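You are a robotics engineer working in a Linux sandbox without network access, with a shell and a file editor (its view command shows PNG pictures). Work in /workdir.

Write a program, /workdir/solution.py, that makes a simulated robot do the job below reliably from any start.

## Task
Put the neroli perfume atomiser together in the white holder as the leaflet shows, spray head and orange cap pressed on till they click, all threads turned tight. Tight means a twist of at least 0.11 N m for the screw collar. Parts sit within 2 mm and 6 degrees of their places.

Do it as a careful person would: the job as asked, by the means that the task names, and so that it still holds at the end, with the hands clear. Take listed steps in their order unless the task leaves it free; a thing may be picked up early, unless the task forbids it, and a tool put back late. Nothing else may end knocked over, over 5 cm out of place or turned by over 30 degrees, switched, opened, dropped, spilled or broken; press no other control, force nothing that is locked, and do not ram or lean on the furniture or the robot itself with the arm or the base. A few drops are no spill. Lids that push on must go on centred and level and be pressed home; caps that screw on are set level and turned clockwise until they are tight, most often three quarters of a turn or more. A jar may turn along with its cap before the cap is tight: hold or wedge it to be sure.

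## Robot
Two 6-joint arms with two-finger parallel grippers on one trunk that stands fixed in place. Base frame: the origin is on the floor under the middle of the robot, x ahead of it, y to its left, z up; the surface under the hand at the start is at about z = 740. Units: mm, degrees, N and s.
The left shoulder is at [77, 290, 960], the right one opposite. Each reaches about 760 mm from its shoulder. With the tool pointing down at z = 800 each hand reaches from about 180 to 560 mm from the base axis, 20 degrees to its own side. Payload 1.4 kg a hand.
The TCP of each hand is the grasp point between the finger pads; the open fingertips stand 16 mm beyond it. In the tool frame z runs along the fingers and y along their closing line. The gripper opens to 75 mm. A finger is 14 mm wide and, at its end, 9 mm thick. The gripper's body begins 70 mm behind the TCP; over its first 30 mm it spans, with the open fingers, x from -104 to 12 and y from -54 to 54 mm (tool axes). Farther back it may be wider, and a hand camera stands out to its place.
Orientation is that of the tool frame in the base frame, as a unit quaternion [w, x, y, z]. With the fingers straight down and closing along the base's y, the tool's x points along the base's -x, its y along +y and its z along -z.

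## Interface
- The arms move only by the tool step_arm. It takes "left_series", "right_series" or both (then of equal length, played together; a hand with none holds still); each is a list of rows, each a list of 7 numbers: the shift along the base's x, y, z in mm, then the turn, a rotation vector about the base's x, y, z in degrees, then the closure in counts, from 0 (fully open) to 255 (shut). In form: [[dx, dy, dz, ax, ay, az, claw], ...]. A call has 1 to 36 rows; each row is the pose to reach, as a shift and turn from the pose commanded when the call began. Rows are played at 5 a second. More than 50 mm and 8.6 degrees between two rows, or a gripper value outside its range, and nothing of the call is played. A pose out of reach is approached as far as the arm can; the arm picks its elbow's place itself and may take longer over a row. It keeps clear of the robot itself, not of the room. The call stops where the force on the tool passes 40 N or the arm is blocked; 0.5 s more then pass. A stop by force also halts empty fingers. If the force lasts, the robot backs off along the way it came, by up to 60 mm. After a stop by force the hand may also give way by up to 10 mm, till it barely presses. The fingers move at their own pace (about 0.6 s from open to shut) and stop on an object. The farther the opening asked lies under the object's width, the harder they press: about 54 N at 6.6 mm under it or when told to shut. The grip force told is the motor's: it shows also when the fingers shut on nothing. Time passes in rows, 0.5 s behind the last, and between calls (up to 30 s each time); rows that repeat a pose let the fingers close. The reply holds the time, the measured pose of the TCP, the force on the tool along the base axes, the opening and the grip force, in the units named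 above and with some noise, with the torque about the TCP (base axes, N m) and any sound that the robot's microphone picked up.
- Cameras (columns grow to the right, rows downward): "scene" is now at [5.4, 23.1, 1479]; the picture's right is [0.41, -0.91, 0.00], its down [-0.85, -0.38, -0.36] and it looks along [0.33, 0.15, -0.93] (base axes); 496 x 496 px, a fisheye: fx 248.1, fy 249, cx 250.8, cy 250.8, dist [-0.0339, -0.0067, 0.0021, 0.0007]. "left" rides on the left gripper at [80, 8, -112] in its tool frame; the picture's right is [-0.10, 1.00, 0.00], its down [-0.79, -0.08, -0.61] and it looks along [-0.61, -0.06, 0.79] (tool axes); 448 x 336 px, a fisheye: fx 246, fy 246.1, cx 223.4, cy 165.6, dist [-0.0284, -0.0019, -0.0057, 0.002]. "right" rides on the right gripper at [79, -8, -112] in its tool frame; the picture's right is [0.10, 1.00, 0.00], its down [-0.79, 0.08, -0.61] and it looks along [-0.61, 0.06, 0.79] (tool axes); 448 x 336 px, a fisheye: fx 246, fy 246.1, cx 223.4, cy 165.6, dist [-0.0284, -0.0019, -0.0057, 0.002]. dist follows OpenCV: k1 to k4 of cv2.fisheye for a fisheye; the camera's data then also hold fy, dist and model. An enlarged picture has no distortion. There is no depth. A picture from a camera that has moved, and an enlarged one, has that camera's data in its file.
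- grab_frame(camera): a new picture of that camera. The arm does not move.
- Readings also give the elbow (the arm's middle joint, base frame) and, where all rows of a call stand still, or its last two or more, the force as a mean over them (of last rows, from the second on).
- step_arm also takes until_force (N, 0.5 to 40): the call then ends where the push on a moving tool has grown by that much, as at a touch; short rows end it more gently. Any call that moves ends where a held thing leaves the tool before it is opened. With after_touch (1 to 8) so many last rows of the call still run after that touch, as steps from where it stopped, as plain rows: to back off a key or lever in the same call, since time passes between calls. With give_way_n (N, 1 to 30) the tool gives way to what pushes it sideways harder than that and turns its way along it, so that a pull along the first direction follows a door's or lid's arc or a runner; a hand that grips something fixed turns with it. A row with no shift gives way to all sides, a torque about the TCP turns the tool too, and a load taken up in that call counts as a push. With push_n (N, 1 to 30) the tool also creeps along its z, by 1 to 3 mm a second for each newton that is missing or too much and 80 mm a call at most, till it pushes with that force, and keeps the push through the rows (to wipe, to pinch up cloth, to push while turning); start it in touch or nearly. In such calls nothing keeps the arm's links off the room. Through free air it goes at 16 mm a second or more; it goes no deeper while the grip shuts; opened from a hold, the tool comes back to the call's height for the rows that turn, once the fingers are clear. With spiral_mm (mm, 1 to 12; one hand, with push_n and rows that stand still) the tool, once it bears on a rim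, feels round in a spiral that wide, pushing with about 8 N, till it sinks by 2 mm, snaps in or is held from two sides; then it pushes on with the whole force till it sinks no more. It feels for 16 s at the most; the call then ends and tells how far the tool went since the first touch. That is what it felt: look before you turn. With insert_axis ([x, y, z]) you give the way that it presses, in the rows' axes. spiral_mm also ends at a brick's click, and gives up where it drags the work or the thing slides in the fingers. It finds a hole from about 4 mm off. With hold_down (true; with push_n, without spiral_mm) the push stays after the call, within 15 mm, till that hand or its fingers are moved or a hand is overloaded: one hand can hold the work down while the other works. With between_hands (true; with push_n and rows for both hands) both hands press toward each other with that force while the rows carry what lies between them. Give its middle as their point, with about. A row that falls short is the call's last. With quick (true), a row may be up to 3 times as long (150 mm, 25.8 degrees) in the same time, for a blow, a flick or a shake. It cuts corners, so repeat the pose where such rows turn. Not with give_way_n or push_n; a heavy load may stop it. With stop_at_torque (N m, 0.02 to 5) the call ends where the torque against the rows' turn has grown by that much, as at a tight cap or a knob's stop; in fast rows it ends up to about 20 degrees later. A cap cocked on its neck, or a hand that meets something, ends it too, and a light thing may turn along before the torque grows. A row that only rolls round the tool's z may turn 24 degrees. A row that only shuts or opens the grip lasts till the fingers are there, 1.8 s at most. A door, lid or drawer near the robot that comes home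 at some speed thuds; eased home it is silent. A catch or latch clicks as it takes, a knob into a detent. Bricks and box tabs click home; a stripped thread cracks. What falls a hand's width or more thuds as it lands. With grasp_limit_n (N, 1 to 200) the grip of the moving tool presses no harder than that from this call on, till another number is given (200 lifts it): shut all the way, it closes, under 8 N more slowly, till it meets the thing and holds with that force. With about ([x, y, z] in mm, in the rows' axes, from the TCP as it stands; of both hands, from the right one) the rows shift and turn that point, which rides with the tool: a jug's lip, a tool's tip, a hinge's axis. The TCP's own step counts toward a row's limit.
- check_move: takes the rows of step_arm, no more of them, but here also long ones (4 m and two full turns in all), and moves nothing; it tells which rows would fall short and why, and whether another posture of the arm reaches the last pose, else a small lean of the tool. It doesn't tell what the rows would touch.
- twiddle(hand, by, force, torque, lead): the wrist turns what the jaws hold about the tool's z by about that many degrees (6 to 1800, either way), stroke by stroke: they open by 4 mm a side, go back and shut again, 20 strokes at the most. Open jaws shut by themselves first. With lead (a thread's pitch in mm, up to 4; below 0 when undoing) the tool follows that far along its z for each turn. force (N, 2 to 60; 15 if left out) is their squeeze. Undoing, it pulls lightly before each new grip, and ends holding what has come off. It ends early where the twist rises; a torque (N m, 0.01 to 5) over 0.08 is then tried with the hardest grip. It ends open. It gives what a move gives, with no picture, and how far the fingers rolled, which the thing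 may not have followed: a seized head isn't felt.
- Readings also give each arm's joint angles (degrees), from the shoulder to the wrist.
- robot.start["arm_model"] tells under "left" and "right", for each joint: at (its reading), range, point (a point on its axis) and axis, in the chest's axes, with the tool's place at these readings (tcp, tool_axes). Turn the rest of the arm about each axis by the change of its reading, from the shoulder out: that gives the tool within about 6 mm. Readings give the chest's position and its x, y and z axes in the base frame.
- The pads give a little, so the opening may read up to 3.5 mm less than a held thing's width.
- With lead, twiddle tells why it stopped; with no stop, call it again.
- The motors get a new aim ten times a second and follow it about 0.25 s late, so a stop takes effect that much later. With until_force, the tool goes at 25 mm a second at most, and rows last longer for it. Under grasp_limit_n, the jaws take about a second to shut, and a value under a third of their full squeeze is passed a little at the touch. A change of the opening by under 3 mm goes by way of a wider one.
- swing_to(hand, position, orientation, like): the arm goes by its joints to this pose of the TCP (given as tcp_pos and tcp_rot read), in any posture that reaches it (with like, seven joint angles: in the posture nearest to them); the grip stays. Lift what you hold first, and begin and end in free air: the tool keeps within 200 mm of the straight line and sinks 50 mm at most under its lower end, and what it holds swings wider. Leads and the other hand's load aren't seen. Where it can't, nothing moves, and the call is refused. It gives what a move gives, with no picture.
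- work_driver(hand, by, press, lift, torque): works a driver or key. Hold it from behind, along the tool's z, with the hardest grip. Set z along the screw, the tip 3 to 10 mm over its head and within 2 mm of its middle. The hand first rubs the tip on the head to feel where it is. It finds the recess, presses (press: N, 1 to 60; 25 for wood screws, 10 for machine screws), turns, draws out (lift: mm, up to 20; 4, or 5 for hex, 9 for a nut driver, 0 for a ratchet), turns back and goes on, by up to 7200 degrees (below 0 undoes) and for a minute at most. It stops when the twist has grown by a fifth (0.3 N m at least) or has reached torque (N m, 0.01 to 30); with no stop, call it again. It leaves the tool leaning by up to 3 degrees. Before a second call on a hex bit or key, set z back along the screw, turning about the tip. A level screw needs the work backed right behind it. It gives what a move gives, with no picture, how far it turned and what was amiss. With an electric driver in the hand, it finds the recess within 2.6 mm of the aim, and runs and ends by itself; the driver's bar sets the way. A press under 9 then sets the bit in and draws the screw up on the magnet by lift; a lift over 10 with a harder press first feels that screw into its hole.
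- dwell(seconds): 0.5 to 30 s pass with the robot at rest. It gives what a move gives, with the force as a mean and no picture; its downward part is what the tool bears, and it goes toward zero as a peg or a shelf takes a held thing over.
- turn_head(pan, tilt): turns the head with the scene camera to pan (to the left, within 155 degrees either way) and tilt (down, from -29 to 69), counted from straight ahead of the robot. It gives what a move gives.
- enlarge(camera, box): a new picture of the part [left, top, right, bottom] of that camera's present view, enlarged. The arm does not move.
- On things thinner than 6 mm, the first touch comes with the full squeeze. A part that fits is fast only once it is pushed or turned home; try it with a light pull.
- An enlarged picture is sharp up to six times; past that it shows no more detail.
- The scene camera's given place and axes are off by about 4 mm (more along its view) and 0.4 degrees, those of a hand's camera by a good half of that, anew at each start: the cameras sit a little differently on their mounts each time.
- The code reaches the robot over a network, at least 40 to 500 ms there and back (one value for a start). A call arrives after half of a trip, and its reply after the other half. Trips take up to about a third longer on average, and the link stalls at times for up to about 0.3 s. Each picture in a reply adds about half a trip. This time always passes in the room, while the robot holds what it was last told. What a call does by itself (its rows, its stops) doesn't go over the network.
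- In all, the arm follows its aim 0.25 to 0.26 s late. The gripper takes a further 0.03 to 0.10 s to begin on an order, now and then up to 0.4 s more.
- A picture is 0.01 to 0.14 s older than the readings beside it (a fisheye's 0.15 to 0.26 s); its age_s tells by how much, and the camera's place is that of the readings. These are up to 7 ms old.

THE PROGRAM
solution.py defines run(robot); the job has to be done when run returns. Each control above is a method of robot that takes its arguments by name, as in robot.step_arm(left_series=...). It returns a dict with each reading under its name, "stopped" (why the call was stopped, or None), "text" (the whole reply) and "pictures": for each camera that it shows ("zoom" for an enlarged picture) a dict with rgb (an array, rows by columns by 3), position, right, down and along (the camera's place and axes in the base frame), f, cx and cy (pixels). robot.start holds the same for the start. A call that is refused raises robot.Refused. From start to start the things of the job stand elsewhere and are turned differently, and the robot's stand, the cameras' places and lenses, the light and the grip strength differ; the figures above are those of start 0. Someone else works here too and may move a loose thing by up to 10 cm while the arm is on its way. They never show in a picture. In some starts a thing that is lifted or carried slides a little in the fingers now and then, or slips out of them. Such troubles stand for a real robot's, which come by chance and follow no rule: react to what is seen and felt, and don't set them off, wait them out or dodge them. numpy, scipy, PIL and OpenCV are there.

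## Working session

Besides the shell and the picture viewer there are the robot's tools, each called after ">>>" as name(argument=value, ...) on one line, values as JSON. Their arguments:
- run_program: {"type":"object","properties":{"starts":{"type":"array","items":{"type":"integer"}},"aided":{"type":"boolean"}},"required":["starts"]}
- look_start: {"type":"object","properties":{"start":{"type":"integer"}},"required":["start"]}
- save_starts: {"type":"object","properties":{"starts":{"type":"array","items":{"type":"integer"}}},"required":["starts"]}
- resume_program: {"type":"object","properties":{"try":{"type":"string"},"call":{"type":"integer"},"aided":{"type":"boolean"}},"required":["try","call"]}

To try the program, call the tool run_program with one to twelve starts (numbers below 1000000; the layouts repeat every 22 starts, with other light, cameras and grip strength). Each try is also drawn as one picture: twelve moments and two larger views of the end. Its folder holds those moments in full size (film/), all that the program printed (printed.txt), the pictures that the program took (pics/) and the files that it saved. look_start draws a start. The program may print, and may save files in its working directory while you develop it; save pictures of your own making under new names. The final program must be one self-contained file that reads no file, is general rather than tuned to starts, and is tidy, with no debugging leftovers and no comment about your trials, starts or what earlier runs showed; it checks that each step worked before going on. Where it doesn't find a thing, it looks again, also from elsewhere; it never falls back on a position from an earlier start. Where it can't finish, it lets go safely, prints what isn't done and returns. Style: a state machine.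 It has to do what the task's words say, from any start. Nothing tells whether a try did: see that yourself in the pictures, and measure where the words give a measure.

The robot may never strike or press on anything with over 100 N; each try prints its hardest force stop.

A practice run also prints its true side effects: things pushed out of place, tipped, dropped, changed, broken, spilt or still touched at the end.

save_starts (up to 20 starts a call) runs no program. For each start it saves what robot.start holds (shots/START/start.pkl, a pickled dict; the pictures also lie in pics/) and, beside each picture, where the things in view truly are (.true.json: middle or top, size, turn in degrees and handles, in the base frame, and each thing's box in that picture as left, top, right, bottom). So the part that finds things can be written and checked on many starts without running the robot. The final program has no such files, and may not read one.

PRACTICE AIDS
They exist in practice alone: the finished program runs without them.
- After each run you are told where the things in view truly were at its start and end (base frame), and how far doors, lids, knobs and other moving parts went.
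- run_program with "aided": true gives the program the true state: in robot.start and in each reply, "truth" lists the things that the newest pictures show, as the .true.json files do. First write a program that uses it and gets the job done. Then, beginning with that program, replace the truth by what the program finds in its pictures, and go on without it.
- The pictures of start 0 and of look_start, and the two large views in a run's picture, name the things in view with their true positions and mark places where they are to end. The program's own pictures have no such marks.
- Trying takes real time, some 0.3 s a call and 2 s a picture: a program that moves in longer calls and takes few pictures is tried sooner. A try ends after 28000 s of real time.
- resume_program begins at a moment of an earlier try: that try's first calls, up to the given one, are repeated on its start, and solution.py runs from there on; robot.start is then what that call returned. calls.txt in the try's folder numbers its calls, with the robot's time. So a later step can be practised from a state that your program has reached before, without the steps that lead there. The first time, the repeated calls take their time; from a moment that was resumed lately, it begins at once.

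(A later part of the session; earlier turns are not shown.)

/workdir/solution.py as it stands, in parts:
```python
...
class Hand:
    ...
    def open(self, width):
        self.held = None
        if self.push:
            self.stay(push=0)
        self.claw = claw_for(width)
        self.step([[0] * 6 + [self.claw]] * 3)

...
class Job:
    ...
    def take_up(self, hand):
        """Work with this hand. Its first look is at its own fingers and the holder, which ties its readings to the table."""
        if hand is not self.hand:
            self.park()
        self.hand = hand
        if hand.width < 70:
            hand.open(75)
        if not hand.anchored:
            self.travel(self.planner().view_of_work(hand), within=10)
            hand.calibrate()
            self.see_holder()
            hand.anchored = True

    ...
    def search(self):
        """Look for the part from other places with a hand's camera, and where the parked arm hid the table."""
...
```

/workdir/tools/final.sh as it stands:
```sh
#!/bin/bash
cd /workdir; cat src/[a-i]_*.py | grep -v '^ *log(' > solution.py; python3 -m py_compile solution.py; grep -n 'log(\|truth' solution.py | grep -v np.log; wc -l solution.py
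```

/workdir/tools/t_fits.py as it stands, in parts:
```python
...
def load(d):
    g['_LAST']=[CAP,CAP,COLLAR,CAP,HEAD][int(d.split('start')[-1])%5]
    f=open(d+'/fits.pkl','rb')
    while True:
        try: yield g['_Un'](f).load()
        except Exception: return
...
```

>>> run_program(starts=[254,400,401,402,403,404,405,406,407,408], aided=true)

```text
start 254: the program ran to its end; ended at 877 s after 591 calls; force stops 0; side effects: none; picture: runs/040_start254/film.png
truly, at the start (base frame, mm): neroli flask middle [613.0, -7.0, 780.0], turned 94.0 degrees; spray pump middle [556.0, 160.0, 797.0], turned -93.0 degrees; screw collar middle [454.0, -183.0, 748.0], turned 135.0 degrees; spray head middle [540.0, 39.0, 747.0], turned -53.0 degrees; perfume overcap middle [547.0, 91.0, 761.0], turned -71.0 degrees; red lipstick refill middle [436.0, 296.0, 779.0], turned -90.0 degrees; pink lipstick refill middle [484.0, 296.0, 779.0], turned -90.0 degrees; orange lipstick refill middle [436.0, 344.0, 779.0], turned -90.0 degrees; pump holder middle [556.0, 160.0, 781.0], turned -93.0 degrees; refill holder middle [460.0, 320.0, 754.0], turned -90.0 degrees; purple lipstick refill middle [484.0, 344.0, 779.0], turned -90.0 degrees; cream header sign middle [580.0, 290.0, 795.0], turned -90.0 degrees; slotted sign holder middle [580.0, 290.0, 749.0], turned -90.0 degrees
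truly, at the end (base frame, mm): neroli flask middle [470.0, 25.0, 788.0], turned 90.0 degrees; spray pump middle [470.0, 25.0, 804.0], turned -110.0 degrees; screw collar middle [470.0, 25.0, 826.0], turned 174.0 degrees; spray head middle [470.0, 25.0, 849.0], turned -17.0 degrees; perfume overcap middle [470.0, 25.0, 842.0], turned -46.0 degrees; orange lipstick refill middle [436.0, 344.0, 779.0], turned -90.0 degrees; red lipstick refill middle [436.0, 296.0, 779.0], turned -90.0 degrees; purple lipstick refill middle [484.0, 344.0, 779.0], turned -90.0 degrees; refill holder middle [460.0, 320.0, 754.0], turned -90.0 degrees; pink lipstick refill middle [484.0, 296.0, 779.0], turned -90.0 degrees; black tester stand middle [470.0, 640.0, 753.0], turned -90.0 degrees; cream header sign middle [580.0, 290.0, 795.0], turned -90.0 degrees
108 carry the flask slipped in the fingers
The collar is tight at 0.21 N m.
The spray head has clicked.
The orange cap has clicked.
Done: the atomiser is put together.

start 400: the program ran to its end; ended at 533 s after 430 calls; force stops 0; side effects: none; picture: runs/040_start400/film.png
truly, at the start (base frame, mm): neroli flask middle [347.0, 127.0, 780.0], turned 113.0 degrees; spray pump middle [468.0, 112.0, 797.0], turned -112.0 degrees; screw collar middle [509.0, -144.0, 748.0], turned 84.0 degrees; spray head middle [551.0, 7.0, 747.0], turned -147.0 degrees; perfume overcap middle [529.0, -45.0, 761.0], turned -160.0 degrees; pump holder middle [468.0, 112.0, 781.0], turned -112.0 degrees; red lipstick refill middle [436.0, 246.0, 779.0], turned -90.0 degrees; orange lipstick refill middle [436.0, 294.0, 779.0], turned -90.0 degrees; pink lipstick refill middle [484.0, 246.0, 779.0], turned -90.0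 degrees; refill holder middle [460.0, 270.0, 754.0], turned -90.0 degrees; purple lipstick refill middle [484.0, 294.0, 779.0], turned -90.0 degrees; cream header sign middle [580.0, 240.0, 795.0], turned -90.0 degrees; slotted sign holder middle [580.0, 240.0, 749.0], turned -90.0 degrees
truly, at the end (base frame, mm): neroli flask middle [470.0, -25.0, 788.0], turned 90.0 degrees; spray pump middle [470.0, -26.0, 804.0], turned -121.0 degrees; screw collar middle [470.0, -25.0, 826.0], turned 96.0 degrees; spray head middle [470.0, -26.0, 849.0], turned 175.0 degrees; perfume overcap middle [470.0, -25.0, 842.0], turned -86.0 degrees; orange lipstick refill middle [436.0, 294.0, 779.0], turned -90.0 degrees; red lipstick refill middle [436.0, 246.0, 779.0], turned -90.0 degrees; purple lipstick refill middle [484.0, 294.0, 779.0], turned -90.0 degrees; refill holder middle [460.0, 270.0, 754.0], turned -90.0 degrees; pink lipstick refill middle [484.0, 246.0, 779.0], turned -90.0 degrees; black tester stand middle [470.0, 590.0, 753.0], turned -90.0 degrees
The collar is tight at 0.23 N m.
The spray head has clicked.
344 grasp the orange cap slipped in the fingers
The orange cap has clicked.
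Done: the atomiser is put together.

start 401: the program ran to its end; ended at 492 s after 354 calls; force stops 0; side effects: none; picture: runs/040_start401/film.png
truly, at the start (base frame, mm): neroli flask middle [452.0, -321.0, 780.0], turned 135.0 degrees; spray pump middle [559.0, -286.0, 797.0], turned -159.0 degrees; screw collar middle [324.0, -201.0, 748.0], turned -146.0 degrees; spray head middle [497.0, -406.0, 747.0], turned -167.0 degrees; perfume overcap middle [422.0, -438.0, 761.0], turned 30.0 degrees; red lipstick refill middle [553.0, -64.0, 779.0], turned -135.0 degrees; orange lipstick refill middle [587.0, -30.0, 779.0], turned -135.0 degrees; pink lipstick refill middle [587.0, -98.0, 779.0], turned -135.0 degrees; pump holder middle [559.0, -286.0, 781.0], turned -159.0 degrees; refill holder middle [587.0, -64.0, 754.0], turned -135.0 degrees; purple lipstick refill middle [621.0, -64.0, 779.0], turned -135.0 degrees; cream header sign middle [651.0, -170.0, 795.0], turned -135.0 degrees; leaflet middle [645.0, -503.0, 873.0], turned -128.0 degrees
truly, at the end (base frame, mm): neroli flask middle [385.0, -279.0, 788.0], turned 44.0 degrees; screw collar middle [385.0, -279.0, 826.0], turned 179.0 degrees; spray head middle [385.0, -279.0, 849.0], turned 157.0 degrees; perfume overcap middle [385.0, -279.0, 842.0], turned 54.0 degrees; supply carton middle [163.0, -778.0, 785.0], turned -131.0 degrees
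The collar is tight at 0.22 N m.
The spray head has clicked.
The orange cap has clicked.
Done: the atomiser is put together.

start 402: the program ran to its end; ended at 618 s after 429 calls; force stops 0; side effects: none; picture: runs/040_start402/film.png
truly, at the start (base frame, mm): neroli flask middle [454.0, -268.0, 780.0], turned -126.0 degrees; spray pump middle [572.0, -272.0, 797.0], turned -146.0 degrees; screw collar middle [417.0, -222.0, 748.0], turned -5.0 degrees; spray head middle [319.0, -222.0, 747.0], turned 121.0 degrees; perfume overcap middle [306.0, -455.0, 761.0], turned 60.0 degrees; pump holder middle [572.0, -272.0, 781.0], turned -146.0 degrees; red lipstick refill middle [624.0, -134.0, 779.0], turned -135.0 degrees; orange lipstick refill middle [658.0, -100.0, 779.0], turned -135.0 degrees; leaflet middle [674.0, -496.0, 873.0], turned -133.0 degrees; pink lipstick refill middle [658.0, -168.0, 779.0], turned -135.0 degrees; refill holder middle [658.0, -134.0, 754.0], turned -135.0 degrees
truly, at the end (base frame, mm): neroli flask middle [456.0, -350.0, 788.0], turned -135.0 degrees; screw collar middle [456.0, -350.0, 826.0], turned -27.0 degrees; spray head middle [456.0, -351.0, 849.0], turned 62.0 degrees; perfume overcap middle [456.0, -350.0, 842.0], turned 108.0 degrees; supply carton middle [233.0, -849.0, 785.0], turned -131.0 degrees
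The collar is tight at 0.24 N m.
The spray head has clicked.
The orange cap has clicked.
Done: the atomiser is put together.

start 403: the program ran to its end; ended at 667 s after 413 calls; force stops 0; side effects: none; picture: runs/040_start403/film.png
truly, at the start (base frame, mm): neroli flask middle [505.0, -353.0, 780.0], turned 6.0 degrees; screw collar middle [391.0, -218.0, 748.0], turned 80.0 degrees; spray head middle [294.0, -433.0, 747.0], turned 177.0 degrees; perfume overcap middle [387.0, -543.0, 761.0], turned -9.0 degrees; pump holder middle [547.0, -223.0, 781.0], turned -142.0 degrees; red lipstick refill middle [588.0, -99.0, 779.0], turned -135.0 degrees; orange lipstick refill middle [622.0, -65.0, 779.0], turned -135.0 degrees; pink lipstick refill middle [622.0, -133.0, 779.0], turned -135.0 degrees; refill holder middle [622.0, -99.0, 754.0], turned -135.0 degrees; purple lipstick refill middle [656.0, -99.0, 779.0], turned -135.0 degrees
truly, at the end (base frame, mm): neroli flask middle [421.0, -315.0, 788.0], turned 44.0 degrees; screw collar middle [421.0, -315.0, 826.0], turned -10.0 degrees; spray head middle [421.0, -315.0, 849.0], turned -122.0 degrees; perfume overcap middle [421.0, -315.0, 842.0], turned 27.0 degrees; supply carton middle [198.0, -813.0, 785.0], turned -131.0 degrees
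169 approach the collar isn't where it was seen
The collar is tight at 0.29 N m.
The spray head has clicked.
The orange cap has clicked.
Done: the atomiser is put together.

start 404: the program ran to its end; ended at 753 s after 480 calls; force stops 0; side effects: none; picture: runs/040_start404/film.png
truly, at the start (base frame, mm): neroli flask middle [419.0, -185.0, 780.0], turned -133.0 degrees; screw collar middle [451.0, -433.0, 748.0], turned 5.0 degrees; spray head middle [392.0, -476.0, 747.0], turned 166.0 degrees; perfume overcap middle [371.0, -286.0, 761.0], turned -78.0 degrees; supply carton middle [198.0, -813.0, 785.0], turned -131.0 degrees; red lipstick refill middle [588.0, -99.0, 779.0], turned -135.0 degrees; orange lipstick refill middle [622.0, -65.0, 779.0], turned -135.0 degrees; pink lipstick refill middle [622.0, -133.0, 779.0], turned -135.0 degrees; refill holder middle [622.0, -99.0, 754.0], turned -135.0 degrees; purple lipstick refill middle [656.0, -99.0, 779.0], turned -135.0 degrees; pump holder middle [551.0, -310.0, 781.0], turned -144.0 degrees
truly, at the end (base frame, mm): neroli flask middle [422.0, -315.0, 788.0], turned -135.0 degrees; screw collar middle [422.0, -315.0, 826.0], turned -18.0 degrees; spray head middle [422.0, -315.0, 849.0], turned -158.0 degrees; perfume overcap middle [422.0, -315.0, 842.0], turned -46.0 degrees; supply carton middle [198.0, -813.0, 785.0], turned -131.0 degrees
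169 approach the collar isn't where it was seen
The collar is tight at 0.24 N m.
The spray head has clicked.
The orange cap has clicked.
Done: the atomiser is put together.

start 405: the program ran to its end; ended at 489 s after 373 calls; force stops 0; side effects: none; picture: runs/040_start405/film.png
truly, at the start (base frame, mm): neroli flask middle [567.0, -279.0, 780.0], turned -76.0 degrees; screw collar middle [500.0, -425.0, 748.0], turned 45.0 degrees; spray head middle [332.0, -253.0, 747.0], turned -12.0 degrees; perfume overcap middle [416.0, -237.0, 761.0], turned 103.0 degrees; pump holder middle [507.0, -187.0, 781.0], turned -132.0 degrees; red lipstick refill middle [588.0, -99.0, 779.0], turned -135.0 degrees; orange lipstick refill middle [622.0, -65.0, 779.0], turned -135.0 degrees; pink lipstick refill middle [622.0, -133.0, 779.0], turned -135.0 degrees; refill holder middle [622.0, -99.0, 754.0], turned -135.0 degrees; purple lipstick refill middle [656.0, -99.0, 779.0], turned -135.0 degrees; supply carton middle [198.0, -813.0, 785.0], turned -131.0 degrees
truly, at the end (base frame, mm): neroli flask middle [420.0, -315.0, 788.0], turned -135.0 degrees; screw collar middle [420.0, -315.0, 826.0], turned 42.0 degrees; spray head middle [420.0, -314.0, 849.0], turned -60.0 degrees; perfume overcap middle [420.0, -315.0, 842.0], turned 7.0 degrees; supply carton middle [198.0, -813.0, 785.0], turned -131.0 degrees
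The collar is tight at 0.21 N m.
The spray head has clicked.
The orange cap has clicked.
Done: the atomiser is put together.

start 406: the program ran to its end; ended at 632 s after 399 calls; force stops 0; side effects: none; picture: runs/040_start406/film.png
truly, at the start (base frame, mm): neroli flask middle [389.0, -157.0, 780.0], turned 65.0 degrees; spray pump middle [507.0, -256.0, 797.0], turned -170.0 degrees; screw collar middle [442.0, -362.0, 748.0], turned -27.0 degrees; spray head middle [358.0, -240.0, 747.0], turned 53.0 degrees; perfume overcap middle [340.0, -556.0, 761.0], turned 86.0 degrees; pump holder middle [507.0, -256.0, 781.0], turned -170.0 degrees; red lipstick refill middle [588.0, -99.0, 779.0], turned -135.0 degrees; orange lipstick refill middle [622.0, -65.0, 779.0], turned -135.0 degrees; pink lipstick refill middle [622.0, -133.0, 779.0], turned -135.0 degrees; refill holder middle [622.0, -99.0, 754.0], turned -135.0 degrees; purple lipstick refill middle [656.0, -99.0, 779.0], turned -135.0 degrees
truly, at the end (base frame, mm): neroli flask middle [421.0, -315.0, 788.0], turned 44.0 degrees; screw collar middle [421.0, -315.0, 826.0], turned 15.0 degrees; spray head middle [420.0, -314.0, 849.0], turned 40.0 degrees; perfume overcap middle [421.0, -315.0, 842.0], turned 166.0 degrees; supply carton middle [198.0, -813.0, 785.0], turned -131.0 degrees
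The collar is tight at 0.33 N m.
The spray head has clicked.
328 approach the orange cap isn't where it was seen
The orange cap has clicked.
Done: the atomiser is put together.

start 407: the program ran to its end; ended at 527 s after 372 calls; force stops 0; side effects: none; picture: runs/040_start407/film.png
truly, at the start (base frame, mm): neroli flask middle [527.0, -97.0, 780.0], turned 42.0 degrees; spray pump middle [475.0, 158.0, 797.0], turned -85.0 degrees; screw collar middle [405.0, -62.0, 748.0], turned -25.0 degrees; spray head middle [400.0, 9.0, 747.0], turned 146.0 degrees; perfume overcap middle [575.0, 60.0, 761.0], turned 112.0 degrees; pump holder middle [475.0, 158.0, 781.0], turned -85.0 degrees; red lipstick refill middle [436.0, 296.0, 779.0], turned -90.0 degrees; pink lipstick refill middle [484.0, 296.0, 779.0], turned -90.0 degrees; orange lipstick refill middle [436.0, 344.0, 779.0], turned -90.0 degrees; refill holder middle [460.0, 320.0, 754.0], turned -90.0 degrees; purple lipstick refill middle [484.0, 344.0, 779.0], turned -90.0 degrees; cream header sign middle [580.0, 290.0, 795.0], turned -90.0 degrees; slotted sign holder middle [580.0, 290.0, 749.0], turned -90.0 degrees
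truly, at the end (base frame, mm): neroli flask middle [470.0, 25.0, 788.0], turned 91.0 degrees; spray pump middle [469.0, 26.0, 804.0], turned -102.0 degrees; screw collar middle [470.0, 25.0, 826.0], turned -10.0 degrees; spray head middle [469.0, 26.0, 849.0], turned 107.0 degrees; perfume overcap middle [470.0, 25.0, 842.0], turned 90.0 degrees; orange lipstick refill middle [436.0, 344.0, 779.0], turned -90.0 degrees; red lipstick refill middle [436.0, 296.0, 779.0], turned -90.0 degrees; purple lipstick refill middle [484.0, 344.0, 779.0], turned -90.0 degrees; refill holder middle [460.0, 320.0, 754.0], turned -90.0 degrees; pink lipstick refill middle [484.0, 296.0, 779.0], turned -90.0 degrees; black tester stand middle [470.0, 640.0, 753.0], turned -90.0 degrees; pump holder middle [475.0, 158.0, 781.0], turned -85.0 degrees; cream header sign middle [580.0, 290.0, 795.0], turned -90.0 degrees
The collar is tight at 0.23 N m.
The spray head has clicked.
The orange cap has clicked.
Done: the atomiser is put together.

start 408: the program ran to its end; ended at 714 s after 586 calls; force stops 0; side effects: none; picture: runs/040_start408/film.png
truly, at the start (base frame, mm): neroli flask middle [613.0, -7.0, 780.0], turned 94.0 degrees; spray pump middle [556.0, 161.0, 797.0], turned -93.0 degrees; screw collar middle [454.0, -183.0, 748.0], turned 135.0 degrees; spray head middle [540.0, 39.0, 747.0], turned -53.0 degrees; perfume overcap middle [547.0, 91.0, 761.0], turned -71.0 degrees; red lipstick refill middle [436.0, 296.0, 779.0], turned -90.0 degrees; pink lipstick refill middle [484.0, 296.0, 779.0], turned -90.0 degrees; orange lipstick refill middle [436.0, 344.0, 779.0], turned -90.0 degrees; refill holder middle [460.0, 320.0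, 754.0], turned -90.0 degrees; pump holder middle [556.0, 161.0, 781.0], turned -93.0 degrees; purple lipstick refill middle [484.0, 344.0, 779.0], turned -90.0 degrees; cream header sign middle [580.0, 290.0, 795.0], turned -90.0 degrees; slotted sign holder middle [580.0, 290.0, 749.0], turned -90.0 degrees
truly, at the end (base frame, mm): neroli flask middle [470.0, 25.0, 788.0], turned 91.0 degrees; spray pump middle [470.0, 25.0, 804.0], turned -110.0 degrees; screw collar middle [470.0, 25.0, 826.0], turned 161.0 degrees; spray head middle [470.0, 25.0, 849.0], turned -15.0 degrees; perfume overcap middle [470.0, 25.0, 842.0], turned -118.0 degrees; orange lipstick refill middle [436.0, 344.0, 779.0], turned -90.0 degrees; red lipstick refill middle [436.0, 296.0, 779.0], turned -90.0 degrees; purple lipstick refill middle [484.0, 344.0, 779.0], turned -90.0 degrees; refill holder middle [460.0, 320.0, 754.0], turned -90.0 degrees; pink lipstick refill middle [484.0, 296.0, 779.0], turned -90.0 degrees; black tester stand middle [470.0, 640.0, 753.0], turned -90.0 degrees; cream header sign middle [580.0, 290.0, 795.0], turned -90.0 degrees
The collar is tight at 0.24 N m.
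The spray head has clicked.
The orange cap has clicked.
Done: the atomiser is put together.
```

```bash
cd /workdir; for d in runs/040_*; do echo "$d $(grep calibrated $d/log.txt | cut -c1-60 | tr '\n' ' ')"; awk '/== [0-9]+ screw/{f=1} /== [0-9]+ release collar/{f=0} f' $d/log.txt | grep -v ' fit ' | tail -14 | sed -n 's/.*T\[[^,]*, [^,]*, \([^]]*\)\].*/\1/p;s/^stroke \(.*\)/| \1/p' | tr '\n' ' '; echo; done; tools/final.sh; python3 -m pyflakes solution.py 2>&1 | head; sed -n 1,125p solution.py
```

```text
runs/040_start254 calibrated right 0.9813826084136963 [0.1 1.3 1.9 0.1 0.  0.1 calibrated left 0.9801256656646729 [ 0.6 -0.1 11.   0.1  0.1 
0.06 -0.02 0.04 0.11 0.17 0.19 0.18 0.19 0.2 0.18 0.21 0.06 0.0 | 0.21 50.914839769828745 173.0 [470.0, 25.0, 826.0] 
runs/040_start400 calibrated right 0.9720481634140015 [ 0.7  0.4 -3.2 -0.  -0. calibrated left 0.976037859916687 [ 1.2 -0.4 -3.1  0.   0.   
| None 51.65830678795419 127.0 [470.0, -25.0, 826.0] -0.02 -0.01 -0.02 0.06 0.08 0.12 0.14 0.15 0.2 0.23 0.04 -0.05 | 0.23 51.32260159836801 95.0 [470.0, -25.0, 826.0] 
runs/040_start401 calibrated right 0.9787377119064331 [-0.8 -2.   2.8  0.1 -0. 
-0.02 0.04 -0.02 0.04 0.03 0.01 0.04 0.12 0.14 0.22 0.22 0.04 0.01 | 0.22 51.3410235171832 179.0 [385.0, -279.0, 826.0] 
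runs/040_start402 calibrated right 0.9186968207359314 [-0.2 -1.4  4.7  0.1 -0. 
0.01 0.01 -0.02 0.02 0.02 0.19 0.13 0.11 0.06 0.2 0.24 0.08 0.07 | 0.24 50.7632086389184 -29.0 [456.0, -350.0, 826.0] 
runs/040_start403 calibrated right 0.9553685188293457 [ 0.5  0.1  2.8 -0.   0. 
0.04 0.07 0.1 0.05 0.08 0.14 0.09 0.06 0.18 0.2 0.29 0.04 0.04 | 0.29 51.1854761468162 -11.0 [421.0, -315.0, 826.0] 
runs/040_start404 calibrated right 0.9813366532325745 [-0.7 -2.3 -1.3  0.1  0. 
0.04 -0.02 0.05 0.07 0.16 0.11 0.08 0.07 0.18 0.2 0.24 0.03 0.02 | 0.24 50.75114732296231 -19.0 [421.0, -315.0, 826.0] 
runs/040_start405 calibrated right 0.9773156642913818 [ 0.8 -2.  -1.5  0.1 -0. 
0.01 0.01 | None 51.444331279084395 63.0 [421.0, -315.0, 826.0] -0.01 0.04 -0.01 0.07 0.15 0.15 0.2 0.21 0.0 -0.02 | 0.21 51.023979672137784 41.0 [421.0, -315.0, 826.0] 
runs/040_start406 calibrated right 0.9784502983093262 [-1.  -2.5  2.7  0.1 -0. 
-0.01 0.08 0.1 0.12 0.16 0.14 0.1 0.08 0.19 0.2 0.33 -0.02 -0.01 | 0.33 50.885603319616735 15.0 [421.0, -315.0, 826.0] 
runs/040_start407 calibrated right 0.984139084815979 [ 2.9 -0.3 -3.4  0.   0.1 calibrated left 0.9875641465187073 [-1.7 -0.5 -4.3  0.  -0.  
| None 51.815274318886054 26.0 [470.0, 25.0, 826.0] -0.07 0.03 0.02 0.07 0.01 0.07 0.09 0.15 0.17 0.23 0.02 0.0 | 0.23 51.1205332278646 -13.0 [470.0, 25.0, 826.0] 
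runs/040_start408 calibrated left 0.9854730367660522 [ 0.6 -1.5  3.1  0.1  0.  calibrated right 0.974378228187561 [-2.8  0.3  1.5  0.  -0.1 
0.05 0.05 0.02 | None 50.99319882861096 166.0 [470.0, 25.0, 826.0] -0.04 -0.02 0.05 0.04 0.22 0.18 0.24 0.06 -0.03 | 0.24 51.22280724861355 158.0 [470.0, 25.0, 826.0] 
2285 solution.py
python3.13: No module named pyflakes
import collections
import functools
import itertools

import cv2
import numpy as np
from scipy.ndimage import maximum_filter, uniform_filter1d
from scipy.spatial import ConvexHull
from scipy.spatial.transform import Rotation

# ---------------------------------------------------------------- geometry

X, Y, Z = np.eye(3)
TABLE_Z = 740.0


def unit(v):
    v = np.asarray(v, float)
    return v / np.linalg.norm(v, axis=-1, keepdims=True)


def turn(vector):
    """Rotation matrix of a rotation vector in degrees."""
    return Rotation.from_rotvec(np.radians(vector)).as_matrix()


def turn_vector(matrix):
    return np.degrees(Rotation.from_matrix(matrix[:3, :3]).as_rotvec())


def turn_between(a, b):
    """The shortest rotation that takes direction a to direction b."""
    a, b = unit(a), unit(b)
    axis = np.cross(a, b)
    size = np.linalg.norm(axis)
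    return np.eye(3) if size < 1e-9 else turn(axis / size * np.degrees(np.arctan2(size, a @ b)))


def angle_between(a, b):
    return np.degrees(np.arccos(np.clip(unit(a) @ unit(b), -1, 1)))


def wrap(angle, period=360.0):
    return (angle + period / 2) % period - period / 2


def pose(place=(0, 0, 0), rotation=None):
    result = np.eye(4)
    result[:3, 3] = place
    if rotation is not None:
        result[:3, :3] = rotation[:3, :3]
    return result


def upright(place, yaw=0.0):
    return pose(place, turn(Z * yaw))


def heading(vector):
    return np.degrees(np.arctan2(vector[1], vector[0]))


def inverse(frame):
    return pose(-frame[:3, :3].T @ frame[:3, 3], frame[:3, :3].T)


def carry(frame, points):
    return np.asarray(points, float) @ frame[:3, :3].T + frame[:3, 3]


def twist(six):
    """The pose made of a shift (mm) and a rotation vector (degrees)."""
    return pose(six[:3], turn(six[3:]))


def twist_of(frame):
    return np.r_[frame[:3, 3], turn_vector(frame)]


def about(point, rotation):
    point = np.asarray(point, float)
    return pose(point - rotation @ point, rotation)


def adjoint(frame):
    """Takes a small shift and turn, given in the axes that this frame is given in, to the frame's own axes."""
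    back = frame[:3, :3].T
    return np.block([[back, back @ np.radians(np.cross(np.eye(3), frame[:3, 3])).T], [np.zeros((3, 3)), back]])


def raised(frame, height):
    return pose(Z * height) @ frame


def tilt_of(frame):
    return angle_between(frame[:3, 2], Z)


def stands(frame):
    return tilt_of(frame) < 20


def lies(frame):
    return 20 <= tilt_of(frame) <= 160


def facing(frame):
    """The heading of a lying thing's axis, or else of its long side."""
    return heading(frame[:3, 2 if lies(frame) else 0])


# ---------------------------------------------------------------- pictures and edge fitting

class Picture:
    """A picture with its camera. Points are given in the camera's frame."""

    def __init__(self, data):
        self.rgb = np.asarray(data["rgb"]).astype(np.float32)
        self.height, self.width = self.rgb.shape[:2]
        axes = np.array([data["right"], data["down"], data["along"]], float).T
        self.pose = pose(data["position"], Rotation.from_matrix(axes).as_matrix())
        self.focal = np.array([data["f"], data.get("fy", data["f"])], float)
        self.centre = np.array([data["cx"], data["cy"]], float)
        self.dist = np.array(data["dist"], float) if data.get("model") == "fisheye" else None
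        self.smooth = cv2.GaussianBlur(self.rgb, (0, 0), 0.8)
```

```bash
cd /workdir; cat > /tmp/un.py <<'E'
import ast,re,collections
src=open('/workdir/solution.py').read(); t=ast.parse(src)
words=collections.Counter(re.findall(r'[A-Za-z_]\w*',re.sub(r'""".*?"""|#.*','',src)))
for n in ast.walk(t):
    if isinstance(n,(ast.FunctionDef,ast.ClassDef)) and words[n.name]<2: print('unused def',n.name)
    if isinstance(n,ast.FunctionDef):
        st={x.id for x in ast.walk(n) if isinstance(x,ast.Name) and isinstance(x.ctx,ast.Store)}|{a.arg for a in n.args.args}
        ld={x.id for x in ast.walk(n) if isinstance(x,ast.Name) and isinstance(x.ctx,ast.Load)}
        u=[v for v in st-ld if not v.startswith('_') and v!='self']
        if u: print(n.name,u)
for n in t.body:
    if isinstance(n,ast.Assign):
        for x in ast.walk(n):
            if isinstance(x,ast.Name) and isinstance(x.ctx,ast.Store) and words[x.id]<2: print('unused',x.id)
print('longest',max(map(len,src.split('\n'))))
print([l for l in src.split('\n') if re.search(r'open\(|start \d|trial|debug|TODO|sleep',l) and 'hand.open' not in l])
E
python3 /tmp/un.py
```

```text
longest 138
['    def open(self, width):']
```

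```bash
cd /workdir; cp solution.py tools/final_041.py; md5sum solution.py
```

```text
0ba1703d60c73df59ed30e653aca5e30  solution.py
```

>>> run_program(starts=[20,21,409,410,411,412,413,414,415,418,419,420])

```text
start 20: the program ran to its end; ended at 504 s after 387 calls; force stops 0; side effects: none; picture: runs/041_start20/film.png
truly, at the start (base frame, mm): neroli flask middle [511.0, -184.0, 780.0], turned 17.0 degrees; spray pump middle [499.0, -373.0, 797.0], turned -136.0 degrees; screw collar middle [463.0, -275.0, 748.0], turned -37.0 degrees; spray head middle [246.0, -195.0, 747.0], turned -103.0 degrees; perfume overcap middle [401.0, -183.0, 761.0], turned -124.0 degrees; pump holder middle [499.0, -373.0, 781.0], turned -136.0 degrees; leaflet middle [567.0, -556.0, 873.0], turned -138.0 degrees; red lipstick refill middle [553.0, -64.0, 779.0], turned -135.0 degrees; orange lipstick refill middle [587.0, -30.0, 779.0], turned -135.0 degrees; pink lipstick refill middle [587.0, -98.0, 779.0], turned -135.0 degrees; refill holder middle [587.0, -64.0, 754.0], turned -135.0 degrees; purple lipstick refill middle [621.0, -64.0, 779.0], turned -135.0 degrees; cream header sign middle [651.0, -170.0, 795.0], turned -135.0 degrees
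truly, at the end (base frame, mm): neroli flask middle [386.0, -279.0, 788.0], turned 44.0 degrees; spray pump middle [386.0, -279.0, 804.0], turned -157.0 degrees; screw collar middle [386.0, -279.0, 826.0], turned -63.0 degrees; spray head middle [386.0, -279.0, 849.0], turned 173.0 degrees; perfume overcap middle [386.0, -279.0, 842.0], turned -160.0 degrees; supply carton middle [163.0, -778.0, 785.0], turned -131.0 degrees
The collar is tight at 0.31 N m.
The spray head has clicked.
The orange cap has clicked.
Done: the atomiser is put together.

start 21: the program ran to its end; ended at 519 s after 397 calls; force stops 0; side effects: none; picture: runs/041_start21/film.png
truly, at the start (base frame, mm): neroli flask middle [298.0, 176.0, 780.0], turned -96.0 degrees; spray pump middle [557.0, 122.0, 797.0], turned -51.0 degrees; screw collar middle [341.0, 45.0, 748.0], turned -92.0 degrees; spray head middle [524.0, -43.0, 747.0], turned 48.0 degrees; perfume overcap middle [473.0, -130.0, 761.0], turned 41.0 degrees; red lipstick refill middle [436.0, 296.0, 779.0], turned -90.0 degrees; pink lipstick refill middle [484.0, 296.0, 779.0], turned -90.0 degrees; orange lipstick refill middle [436.0, 344.0, 779.0], turned -90.0 degrees; pump holder middle [557.0, 122.0, 781.0], turned -51.0 degrees; refill holder middle [460.0, 320.0, 754.0], turned -90.0 degrees; purple lipstick refill middle [484.0, 344.0, 779.0], turned -90.0 degrees; cream header sign middle [580.0, 290.0, 795.0], turned -90.0 degrees; slotted sign holder middle [580.0, 290.0, 749.0], turned -90.0 degrees
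truly, at the end (base frame, mm): neroli flask middle [470.0, 25.0, 788.0], turned -91.0 degrees; spray pump middle [470.0, 25.0, 804.0], turned -73.0 degrees; screw collar middle [470.0, 25.0, 826.0], turned -81.0 degrees; perfume overcap middle [470.0, 25.0, 842.0], turned 53.0 degrees; orange lipstick refill middle [436.0, 344.0, 779.0], turned -90.0 degrees; red lipstick refill middle [436.0, 296.0, 779.0], turned -90.0 degrees; purple lipstick refill middle [484.0, 344.0, 779.0], turned -90.0 degrees; refill holder middle [460.0, 320.0, 754.0], turned -90.0 degrees; pink lipstick refill middle [484.0, 296.0, 779.0], turned -90.0 degrees; black tester stand middle [470.0, 640.0, 753.0], turned -90.0 degrees; cream header sign middle [580.0, 290.0, 795.0], turned -90.0 degrees
The collar is tight at 0.30 N m.
The spray head has clicked.
The orange cap has clicked.
Done: the atomiser is put together.

start 409: the program ran to its end; ended at 458 s after 367 calls; force stops 0; side effects: none; picture: runs/041_start409/film.png
truly, at the start (base frame, mm): neroli flask middle [323.0, -377.0, 780.0], turned 78.0 degrees; spray pump middle [572.0, -376.0, 797.0], turned -120.0 degrees; screw collar middle [483.0, -105.0, 748.0], turned 105.0 degrees; spray head middle [408.0, -234.0, 747.0], turned 54.0 degrees; perfume overcap middle [506.0, -499.0, 761.0], turned 157.0 degrees; pump holder middle [572.0, -376.0, 781.0], turned -120.0 degrees; red lipstick refill middle [659.0, -99.0, 779.0], turned -135.0 degrees
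truly, at the end (base frame, mm): neroli flask middle [492.0, -315.0, 788.0], turned 44.0 degrees; screw collar middle [492.0, -315.0, 826.0], turned 81.0 degrees; spray head middle [492.0, -315.0, 849.0], turned 42.0 degrees; perfume overcap middle [492.0, -315.0, 842.0], turned -167.0 degrees; supply carton middle [269.0, -813.0, 785.0], turned -131.0 degrees
The collar is tight at 0.22 N m.
The spray head has clicked.
The orange cap has clicked.
Done: the atomiser is put together.

start 410: the program ran to its end; ended at 485 s after 364 calls; force stops 0; side effects: none; picture: runs/041_start410/film.png
truly, at the start (base frame, mm): neroli flask middle [471.0, -157.0, 780.0], turned 43.0 degrees; spray pump middle [527.0, -194.0, 797.0], turned -131.0 degrees; screw collar middle [404.0, -412.0, 748.0], turned 46.0 degrees; spray head middle [496.0, -317.0, 747.0], turned 75.0 degrees; perfume overcap middle [551.0, -290.0, 761.0], turned 103.0 degrees; pump holder middle [527.0, -194.0, 781.0], turned -131.0 degrees; leaflet middle [667.0, -452.0, 873.0], turned -134.0 degrees
truly, at the end (base frame, mm): neroli flask middle [456.0, -279.0, 788.0], turned 44.0 degrees; spray pump middle [455.0, -279.0, 804.0], turned -140.0 degrees; screw collar middle [456.0, -279.0, 826.0], turned 71.0 degrees; perfume overcap middle [456.0, -279.0, 842.0], turned 79.0 degrees; supply carton middle [233.0, -778.0, 785.0], turned -131.0 degrees
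The collar is tight at 0.23 N m.
The spray head has clicked.
The orange cap has clicked.
Done: the atomiser is put together.

start 411: the program ran to its end; ended at 651 s after 416 calls; force stops 0; side effects: none; picture: runs/041_start411/film.png
truly, at the start (base frame, mm): neroli flask middle [570.0, 7.0, 780.0], turned 35.0 degrees; spray pump middle [513.0, 84.0, 797.0], turned -98.0 degrees; screw collar middle [449.0, -155.0, 748.0], turned -73.0 degrees; spray head middle [546.0, -220.0, 747.0], turned 30.0 degrees; perfume overcap middle [605.0, -64.0, 761.0], turned -16.0 degrees; red lipstick refill middle [436.0, 246.0, 779.0], turned -90.0 degrees; pump holder middle [513.0, 84.0, 781.0], turned -98.0 degrees; pink lipstick refill middle [484.0, 246.0, 779.0], turned -90.0 degrees; orange lipstick refill middle [436.0, 294.0, 779.0], turned -90.0 degrees; refill holder middle [460.0, 270.0, 754.0], turned -90.0 degrees; purple lipstick refill middle [484.0, 294.0, 779.0], turned -90.0 degrees; cream header sign middle [580.0, 240.0, 795.0], turned -90.0 degrees; slotted sign holder middle [580.0, 240.0, 749.0], turned -90.0 degrees
truly, at the end (base frame, mm): neroli flask middle [471.0, -25.0, 788.0], turned 90.0 degrees; spray pump middle [470.0, -24.0, 804.0], turned -122.0 degrees; screw collar middle [471.0, -25.0, 826.0], turned -64.0 degrees; spray head middle [470.0, -24.0, 849.0], turned 54.0 degrees; perfume overcap middle [471.0, -25.0, 842.0], turned -4.0 degrees; orange lipstick refill middle [436.0, 294.0, 779.0], turned -90.0 degrees; red lipstick refill middle [436.0, 246.0, 779.0], turned -90.0 degrees; purple lipstick refill middle [484.0, 294.0, 779.0], turned -90.0 degrees; refill holder middle [460.0,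 270.0, 754.0], turned -90.0 degrees; black tester stand middle [470.0, 590.0, 753.0], turned -90.0 degrees
The collar is tight at 0.25 N m.
The spray head has clicked.
The orange cap has clicked.
Done: the atomiser is put together.

start 412: the program ran to its end; ended at 536 s after 370 calls; force stops 0; side effects: none; picture: runs/041_start412/film.png
truly, at the start (base frame, mm): neroli flask middle [425.0, -421.0, 780.0], turned 61.0 degrees; screw collar middle [279.0, -409.0, 748.0], turned -52.0 degrees; spray head middle [459.0, -369.0, 747.0], turned 54.0 degrees; perfume overcap middle [411.0, -333.0, 761.0], turned -172.0 degrees; pump holder middle [477.0, -225.0, 781.0], turned -148.0 degrees; leaflet middle [602.0, -556.0, 873.0], turned -130.0 degrees; red lipstick refill middle [553.0, -64.0, 779.0], turned -135.0 degrees; orange lipstick refill middle [587.0, -30.0, 779.0], turned -135.0 degrees; pink lipstick refill middle [587.0, -98.0, 779.0], turned -135.0 degrees; refill holder middle [587.0, -64.0, 754.0], turned -135.0 degrees; purple lipstick refill middle [621.0, -64.0, 779.0], turned -135.0 degrees; cream header sign middle [651.0, -170.0, 795.0], turned -135.0 degrees; slotted sign holder middle [651.0, -170.0, 749.0], turned -135.0 degrees
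truly, at the end (base frame, mm): neroli flask middle [385.0, -279.0, 788.0], turned 45.0 degrees; screw collar middle [385.0, -279.0, 826.0], turned 8.0 degrees; spray head middle [385.0, -280.0, 849.0], turned 68.0 degrees; perfume overcap middle [385.0, -279.0, 842.0], turned -136.0 degrees; supply carton middle [163.0, -778.0, 785.0], turned -131.0 degrees
The collar is tight at 0.27 N m.
The spray head has clicked.
The orange cap has clicked.
Done: the atomiser is put together.

start 413: the program ran to its end; ended at 667 s after 464 calls; force stops 0; side effects: none; picture: runs/041_start413/film.png
truly, at the start (base frame, mm): neroli flask middle [484.0, -99.0, 780.0], turned -37.0 degrees; screw collar middle [472.0, 58.0, 748.0], turned 37.0 degrees; perfume overcap middle [590.0, -52.0, 761.0], turned -128.0 degrees; orange lipstick refill middle [486.0, 344.0, 779.0], turned -90.0 degrees; red lipstick refill middle [486.0, 296.0, 779.0], turned -90.0 degrees; purple lipstick refill middle [534.0, 344.0, 779.0], turned -90.0 degrees; refill holder middle [510.0, 320.0, 754.0], turned -90.0 degrees; black tester stand middle [520.0, 640.0, 753.0], turned -90.0 degrees; pump holder middle [541.0, 171.0, 781.0], turned -69.0 degrees; pink lipstick refill middle [534.0, 296.0, 779.0], turned -90.0 degrees
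truly, at the end (base frame, mm): neroli flask middle [520.0, 24.0, 788.0], turned -90.0 degrees; screw collar middle [520.0, 24.0, 826.0], turned 21.0 degrees; perfume overcap middle [520.0, 24.0, 842.0], turned -114.0 degrees; orange lipstick refill middle [486.0, 344.0, 779.0], turned -90.0 degrees; purple lipstick refill middle [534.0, 344.0, 779.0], turned -90.0 degrees; refill holder middle [510.0, 320.0, 754.0], turned -90.0 degrees
The collar is tight at 0.25 N m.
The spray head has clicked.
The orange cap has clicked.
Done: the atomiser is put together.

start 414: the program ran to its end; ended at 600 s after 496 calls; force stops 0; side effects: none; picture: runs/041_start414/film.png
truly, at the start (base frame, mm): neroli flask middle [526.0, 20.0, 780.0], turned -88.0 degrees; spray pump middle [582.0, 103.0, 797.0], turned -79.0 degrees; screw collar middle [447.0, -110.0, 748.0], turned 172.0 degrees; spray head middle [445.0, -67.0, 747.0], turned 32.0 degrees; perfume overcap middle [487.0, -164.0, 761.0], turned 37.0 degrees; red lipstick refill middle [436.0, 296.0, 779.0], turned -90.0 degrees; pink lipstick refill middle [484.0, 296.0, 779.0], turned -90.0 degrees; orange lipstick refill middle [436.0, 344.0, 779.0], turned -90.0 degrees; refill holder middle [460.0, 320.0, 754.0], turned -90.0 degrees; purple lipstick refill middle [484.0, 344.0, 779.0], turned -90.0 degrees; pump holder middle [582.0, 103.0, 781.0], turned -79.0 degrees; cream header sign middle [580.0, 290.0, 795.0], turned -90.0 degrees; slotted sign holder middle [580.0, 290.0, 749.0], turned -90.0 degrees
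truly, at the end (base frame, mm): neroli flask middle [470.0, 24.0, 788.0], turned -91.0 degrees; spray pump middle [470.0, 24.0, 804.0], turned -68.0 degrees; screw collar middle [470.0, 24.0, 826.0], turned -169.0 degrees; spray head middle [470.0, 25.0, 849.0], turned 31.0 degrees; perfume overcap middle [470.0, 24.0, 842.0], turned 61.0 degrees; orange lipstick refill middle [436.0, 344.0, 779.0], turned -90.0 degrees; red lipstick refill middle [436.0, 296.0, 779.0], turned -90.0 degrees; purple lipstick refill middle [484.0, 344.0, 779.0], turned -90.0 degrees; refill holder middle [460.0, 320.0, 754.0], turned -90.0 degrees; pink lipstick refill middle [484.0, 296.0, 779.0], turned -90.0 degrees; black tester stand middle [470.0, 640.0, 753.0], turned -90.0 degrees; cream header sign middle [580.0, 290.0, 795.0], turned -90.0 degrees
The collar is tight at 0.22 N m.
The spray head has clicked.
The orange cap has clicked.
Done: the atomiser is put together.

start 415: the program ran to its end; ended at 769 s after 443 calls; force stops 0; side effects: none; picture: runs/041_start415/film.png
truly, at the start (base frame, mm): neroli flask middle [401.0, -182.0, 780.0], turned 12.0 degrees; spray pump middle [592.0, -372.0, 797.0], turned -152.0 degrees; screw collar middle [389.0, -512.0, 748.0], turned 1.0 degrees; perfume overcap middle [400.0, -422.0, 761.0], turned -59.0 degrees; pump holder middle [592.0, -372.0, 781.0], turned -152.0 degrees; red lipstick refill middle [659.0, -99.0, 779.0], turned -135.0 degrees
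truly, at the end (base frame, mm): neroli flask middle [491.0, -315.0, 788.0], turned -135.0 degrees; screw collar middle [491.0, -315.0, 826.0], turned 46.0 degrees; perfume overcap middle [491.0, -315.0, 842.0], turned -36.0 degrees; supply carton middle [269.0, -813.0, 785.0], turned -131.0 degrees
The collar is tight at 0.21 N m.
The spray head has clicked.
The orange cap has clicked.
Done: the atomiser is put together.

start 418: the program ran to its end; ended at 863 s after 608 calls; force stops 0; side effects: none; picture: runs/041_start418/film.png
truly, at the start (base frame, mm): neroli flask middle [563.0, 60.0, 780.0], turned 51.0 degrees; spray pump middle [434.0, 204.0, 797.0], turned -115.0 degrees; screw collar middle [414.0, 69.0, 748.0], turned -117.0 degrees; spray head middle [453.0, -268.0, 747.0], turned -108.0 degrees; perfume overcap middle [522.0, -202.0, 761.0], turned -14.0 degrees; pump holder middle [434.0, 204.0, 781.0], turned -115.0 degrees; red lipstick refill middle [436.0, 296.0, 779.0], turned -90.0 degrees; pink lipstick refill middle [484.0, 296.0, 779.0], turned -90.0 degrees; orange lipstick refill middle [436.0, 344.0, 779.0], turned -90.0 degrees; refill holder middle [460.0, 320.0, 754.0], turned -90.0 degrees; purple lipstick refill middle [484.0, 344.0, 779.0], turned -90.0 degrees; cream header sign middle [580.0, 290.0, 795.0], turned -90.0 degrees; slotted sign holder middle [580.0, 290.0, 749.0], turned -90.0 degrees
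truly, at the end (base frame, mm): neroli flask middle [470.0, 24.0, 788.0], turned 89.0 degrees; screw collar middle [470.0, 24.0, 826.0], turned -131.0 degrees; spray head middle [470.0, 24.0, 849.0], turned -110.0 degrees; perfume overcap middle [470.0, 24.0, 842.0], turned 10.0 degrees; orange lipstick refill middle [436.0, 344.0, 779.0], turned -90.0 degrees; red lipstick refill middle [436.0, 296.0, 779.0], turned -90.0 degrees; purple lipstick refill middle [484.0, 344.0, 779.0], turned -90.0 degrees; refill holder middle [460.0, 320.0, 754.0], turned -90.0 degrees; pink lipstick refill middle [484.0, 296.0, 779.0], turned -90.0 degrees; pump holder middle [434.0, 204.0, 781.0], turned -115.0 degrees; black tester stand middle [470.0, 640.0, 753.0], turned -90.0 degrees; cream header sign middle [580.0, 290.0, 795.0], turned -90.0 degrees
The collar is tight at 0.24 N m.
grasp: the fingers didn't close on the spray head
The spray head has clicked.
The orange cap has clicked.
Done: the atomiser is put together.

start 419: the program ran to its end; ended at 503 s after 395 calls; force stops 0; side effects: none; picture: runs/041_start419/film.png
truly, at the start (base frame, mm): neroli flask middle [421.0, 184.0, 780.0], turned 72.0 degrees; spray pump middle [563.0, 44.0, 797.0], turned -65.0 degrees; screw collar middle [306.0, -123.0, 748.0], turned -130.0 degrees; spray head middle [391.0, 36.0, 747.0], turned -145.0 degrees; perfume overcap middle [553.0, -36.0, 761.0], turned 123.0 degrees; red lipstick refill middle [436.0, 296.0, 779.0], turned -90.0 degrees; pink lipstick refill middle [484.0, 296.0, 779.0], turned -90.0 degrees; orange lipstick refill middle [436.0, 344.0, 779.0], turned -90.0 degrees; refill holder middle [460.0, 320.0, 754.0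], turned -90.0 degrees; pump holder middle [563.0, 44.0, 781.0], turned -65.0 degrees; purple lipstick refill middle [484.0, 344.0, 779.0], turned -90.0 degrees; cream header sign middle [580.0, 290.0, 795.0], turned -90.0 degrees; slotted sign holder middle [580.0, 290.0, 749.0], turned -90.0 degrees
truly, at the end (base frame, mm): neroli flask middle [470.0, 24.0, 788.0], turned 90.0 degrees; screw collar middle [470.0, 24.0, 826.0], turned -107.0 degrees; spray head middle [470.0, 25.0, 849.0], turned -108.0 degrees; perfume overcap middle [470.0, 24.0, 842.0], turned 87.0 degrees; orange lipstick refill middle [436.0, 344.0, 779.0], turned -90.0 degrees; red lipstick refill middle [436.0, 296.0, 779.0], turned -90.0 degrees; purple lipstick refill middle [484.0, 344.0, 779.0], turned -90.0 degrees; refill holder middle [460.0, 320.0, 754.0], turned -90.0 degrees; black tester stand middle [470.0, 640.0, 753.0], turned -90.0 degrees; cream header sign middle [580.0, 290.0, 795.0], turned -90.0 degrees
The collar is tight at 0.27 N m.
The spray head has clicked.
The orange cap has clicked.
Done: the atomiser is put together.

start 420: the program ran to its end; ended at 679 s after 506 calls; force stops 0; side effects: none; picture: runs/041_start420/film.png
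truly, at the start (base frame, mm): neroli flask middle [508.0, -250.0, 780.0], turned 170.0 degrees; screw collar middle [691.0, -45.0, 748.0], turned -154.0 degrees; spray head middle [429.0, -113.0, 747.0], turned 67.0 degrees; perfume overcap middle [393.0, -193.0, 761.0], turned -158.0 degrees; red lipstick refill middle [486.0, 146.0, 779.0], turned -90.0 degrees; orange lipstick refill middle [486.0, 194.0, 779.0], turned -90.0 degrees; pink lipstick refill middle [534.0, 146.0, 779.0], turned -90.0 degrees; refill holder middle [510.0, 170.0, 754.0], turned -90.0 degrees; purple lipstick refill middle [534.0, 194.0, 779.0], turned -90.0 degrees; pump holder middle [604.0, -110.0, 781.0], turned -77.0 degrees; cream header sign middle [630.0, 140.0, 795.0], turned -90.0 degrees; slotted sign holder middle [630.0, 140.0, 749.0], turned -90.0 degrees
truly, at the end (base frame, mm): neroli flask middle [520.0, -125.0, 788.0], turned 89.0 degrees; screw collar middle [520.0, -125.0, 826.0], turned -106.0 degrees; spray head middle [520.0, -125.0, 849.0], turned 31.0 degrees; perfume overcap middle [520.0, -125.0, 842.0], turned -158.0 degrees; black tester stand middle [520.0, 490.0, 753.0], turned -90.0 degrees; orange lipstick refill middle [486.0, 194.0, 779.0], turned -90.0 degrees; red lipstick refill middle [486.0, 146.0, 779.0], turned -90.0 degrees
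approach: the collar isn't where it was seen
The collar is tight at 0.22 N m.
The spray head has clicked.
The orange cap has clicked.
Done: the atomiser is put together.
```

```bash
cd /workdir; cat > /tmp/v.py <<'E'
import glob,json,subprocess
from PIL import Image,ImageDraw
import numpy as np
rows=[]
for s in [20,21,409,410,411,412,413,414,415,418,419,420]:
    fs=sorted(glob.glob(f'/workdir/runs/041_start{s}/pics/*_zoom.png'),key=lambda f:int(f.split('/')[-1].split('_')[0]))
    hand=[json.load(open(f[:-4]+'.json'))['position'][2]<1300 for f in fs]
    ends=[k for k in range(len(fs)) if hand[k] and (k+1==len(fs) or not hand[k+1])]
    rows.append((s,fs[ends[-2]],fs[ends[-1]]))
S=Image.new('RGB',(6*260,4*260))
for k,(s,a,b) in enumerate(rows):
    for j,f in enumerate((a,b)):
        im=Image.open(f).convert('RGB').rotate(180).resize((260,260),Image.LANCZOS)
        im=Image.fromarray((255*(np.array(im)/255)**0.7).astype('uint8'))
        x,y=(k%3*2+j)*260,k//3*260; S.paste(im,(x,y)); ImageDraw.Draw(S).text((x+3,y+2),f'{s} {f.split("/")[-1]}',fill=(255,255,0))
S.save('/tmp/a.png')
E
python3 /tmp/v.py
```

```text
(no output)
```

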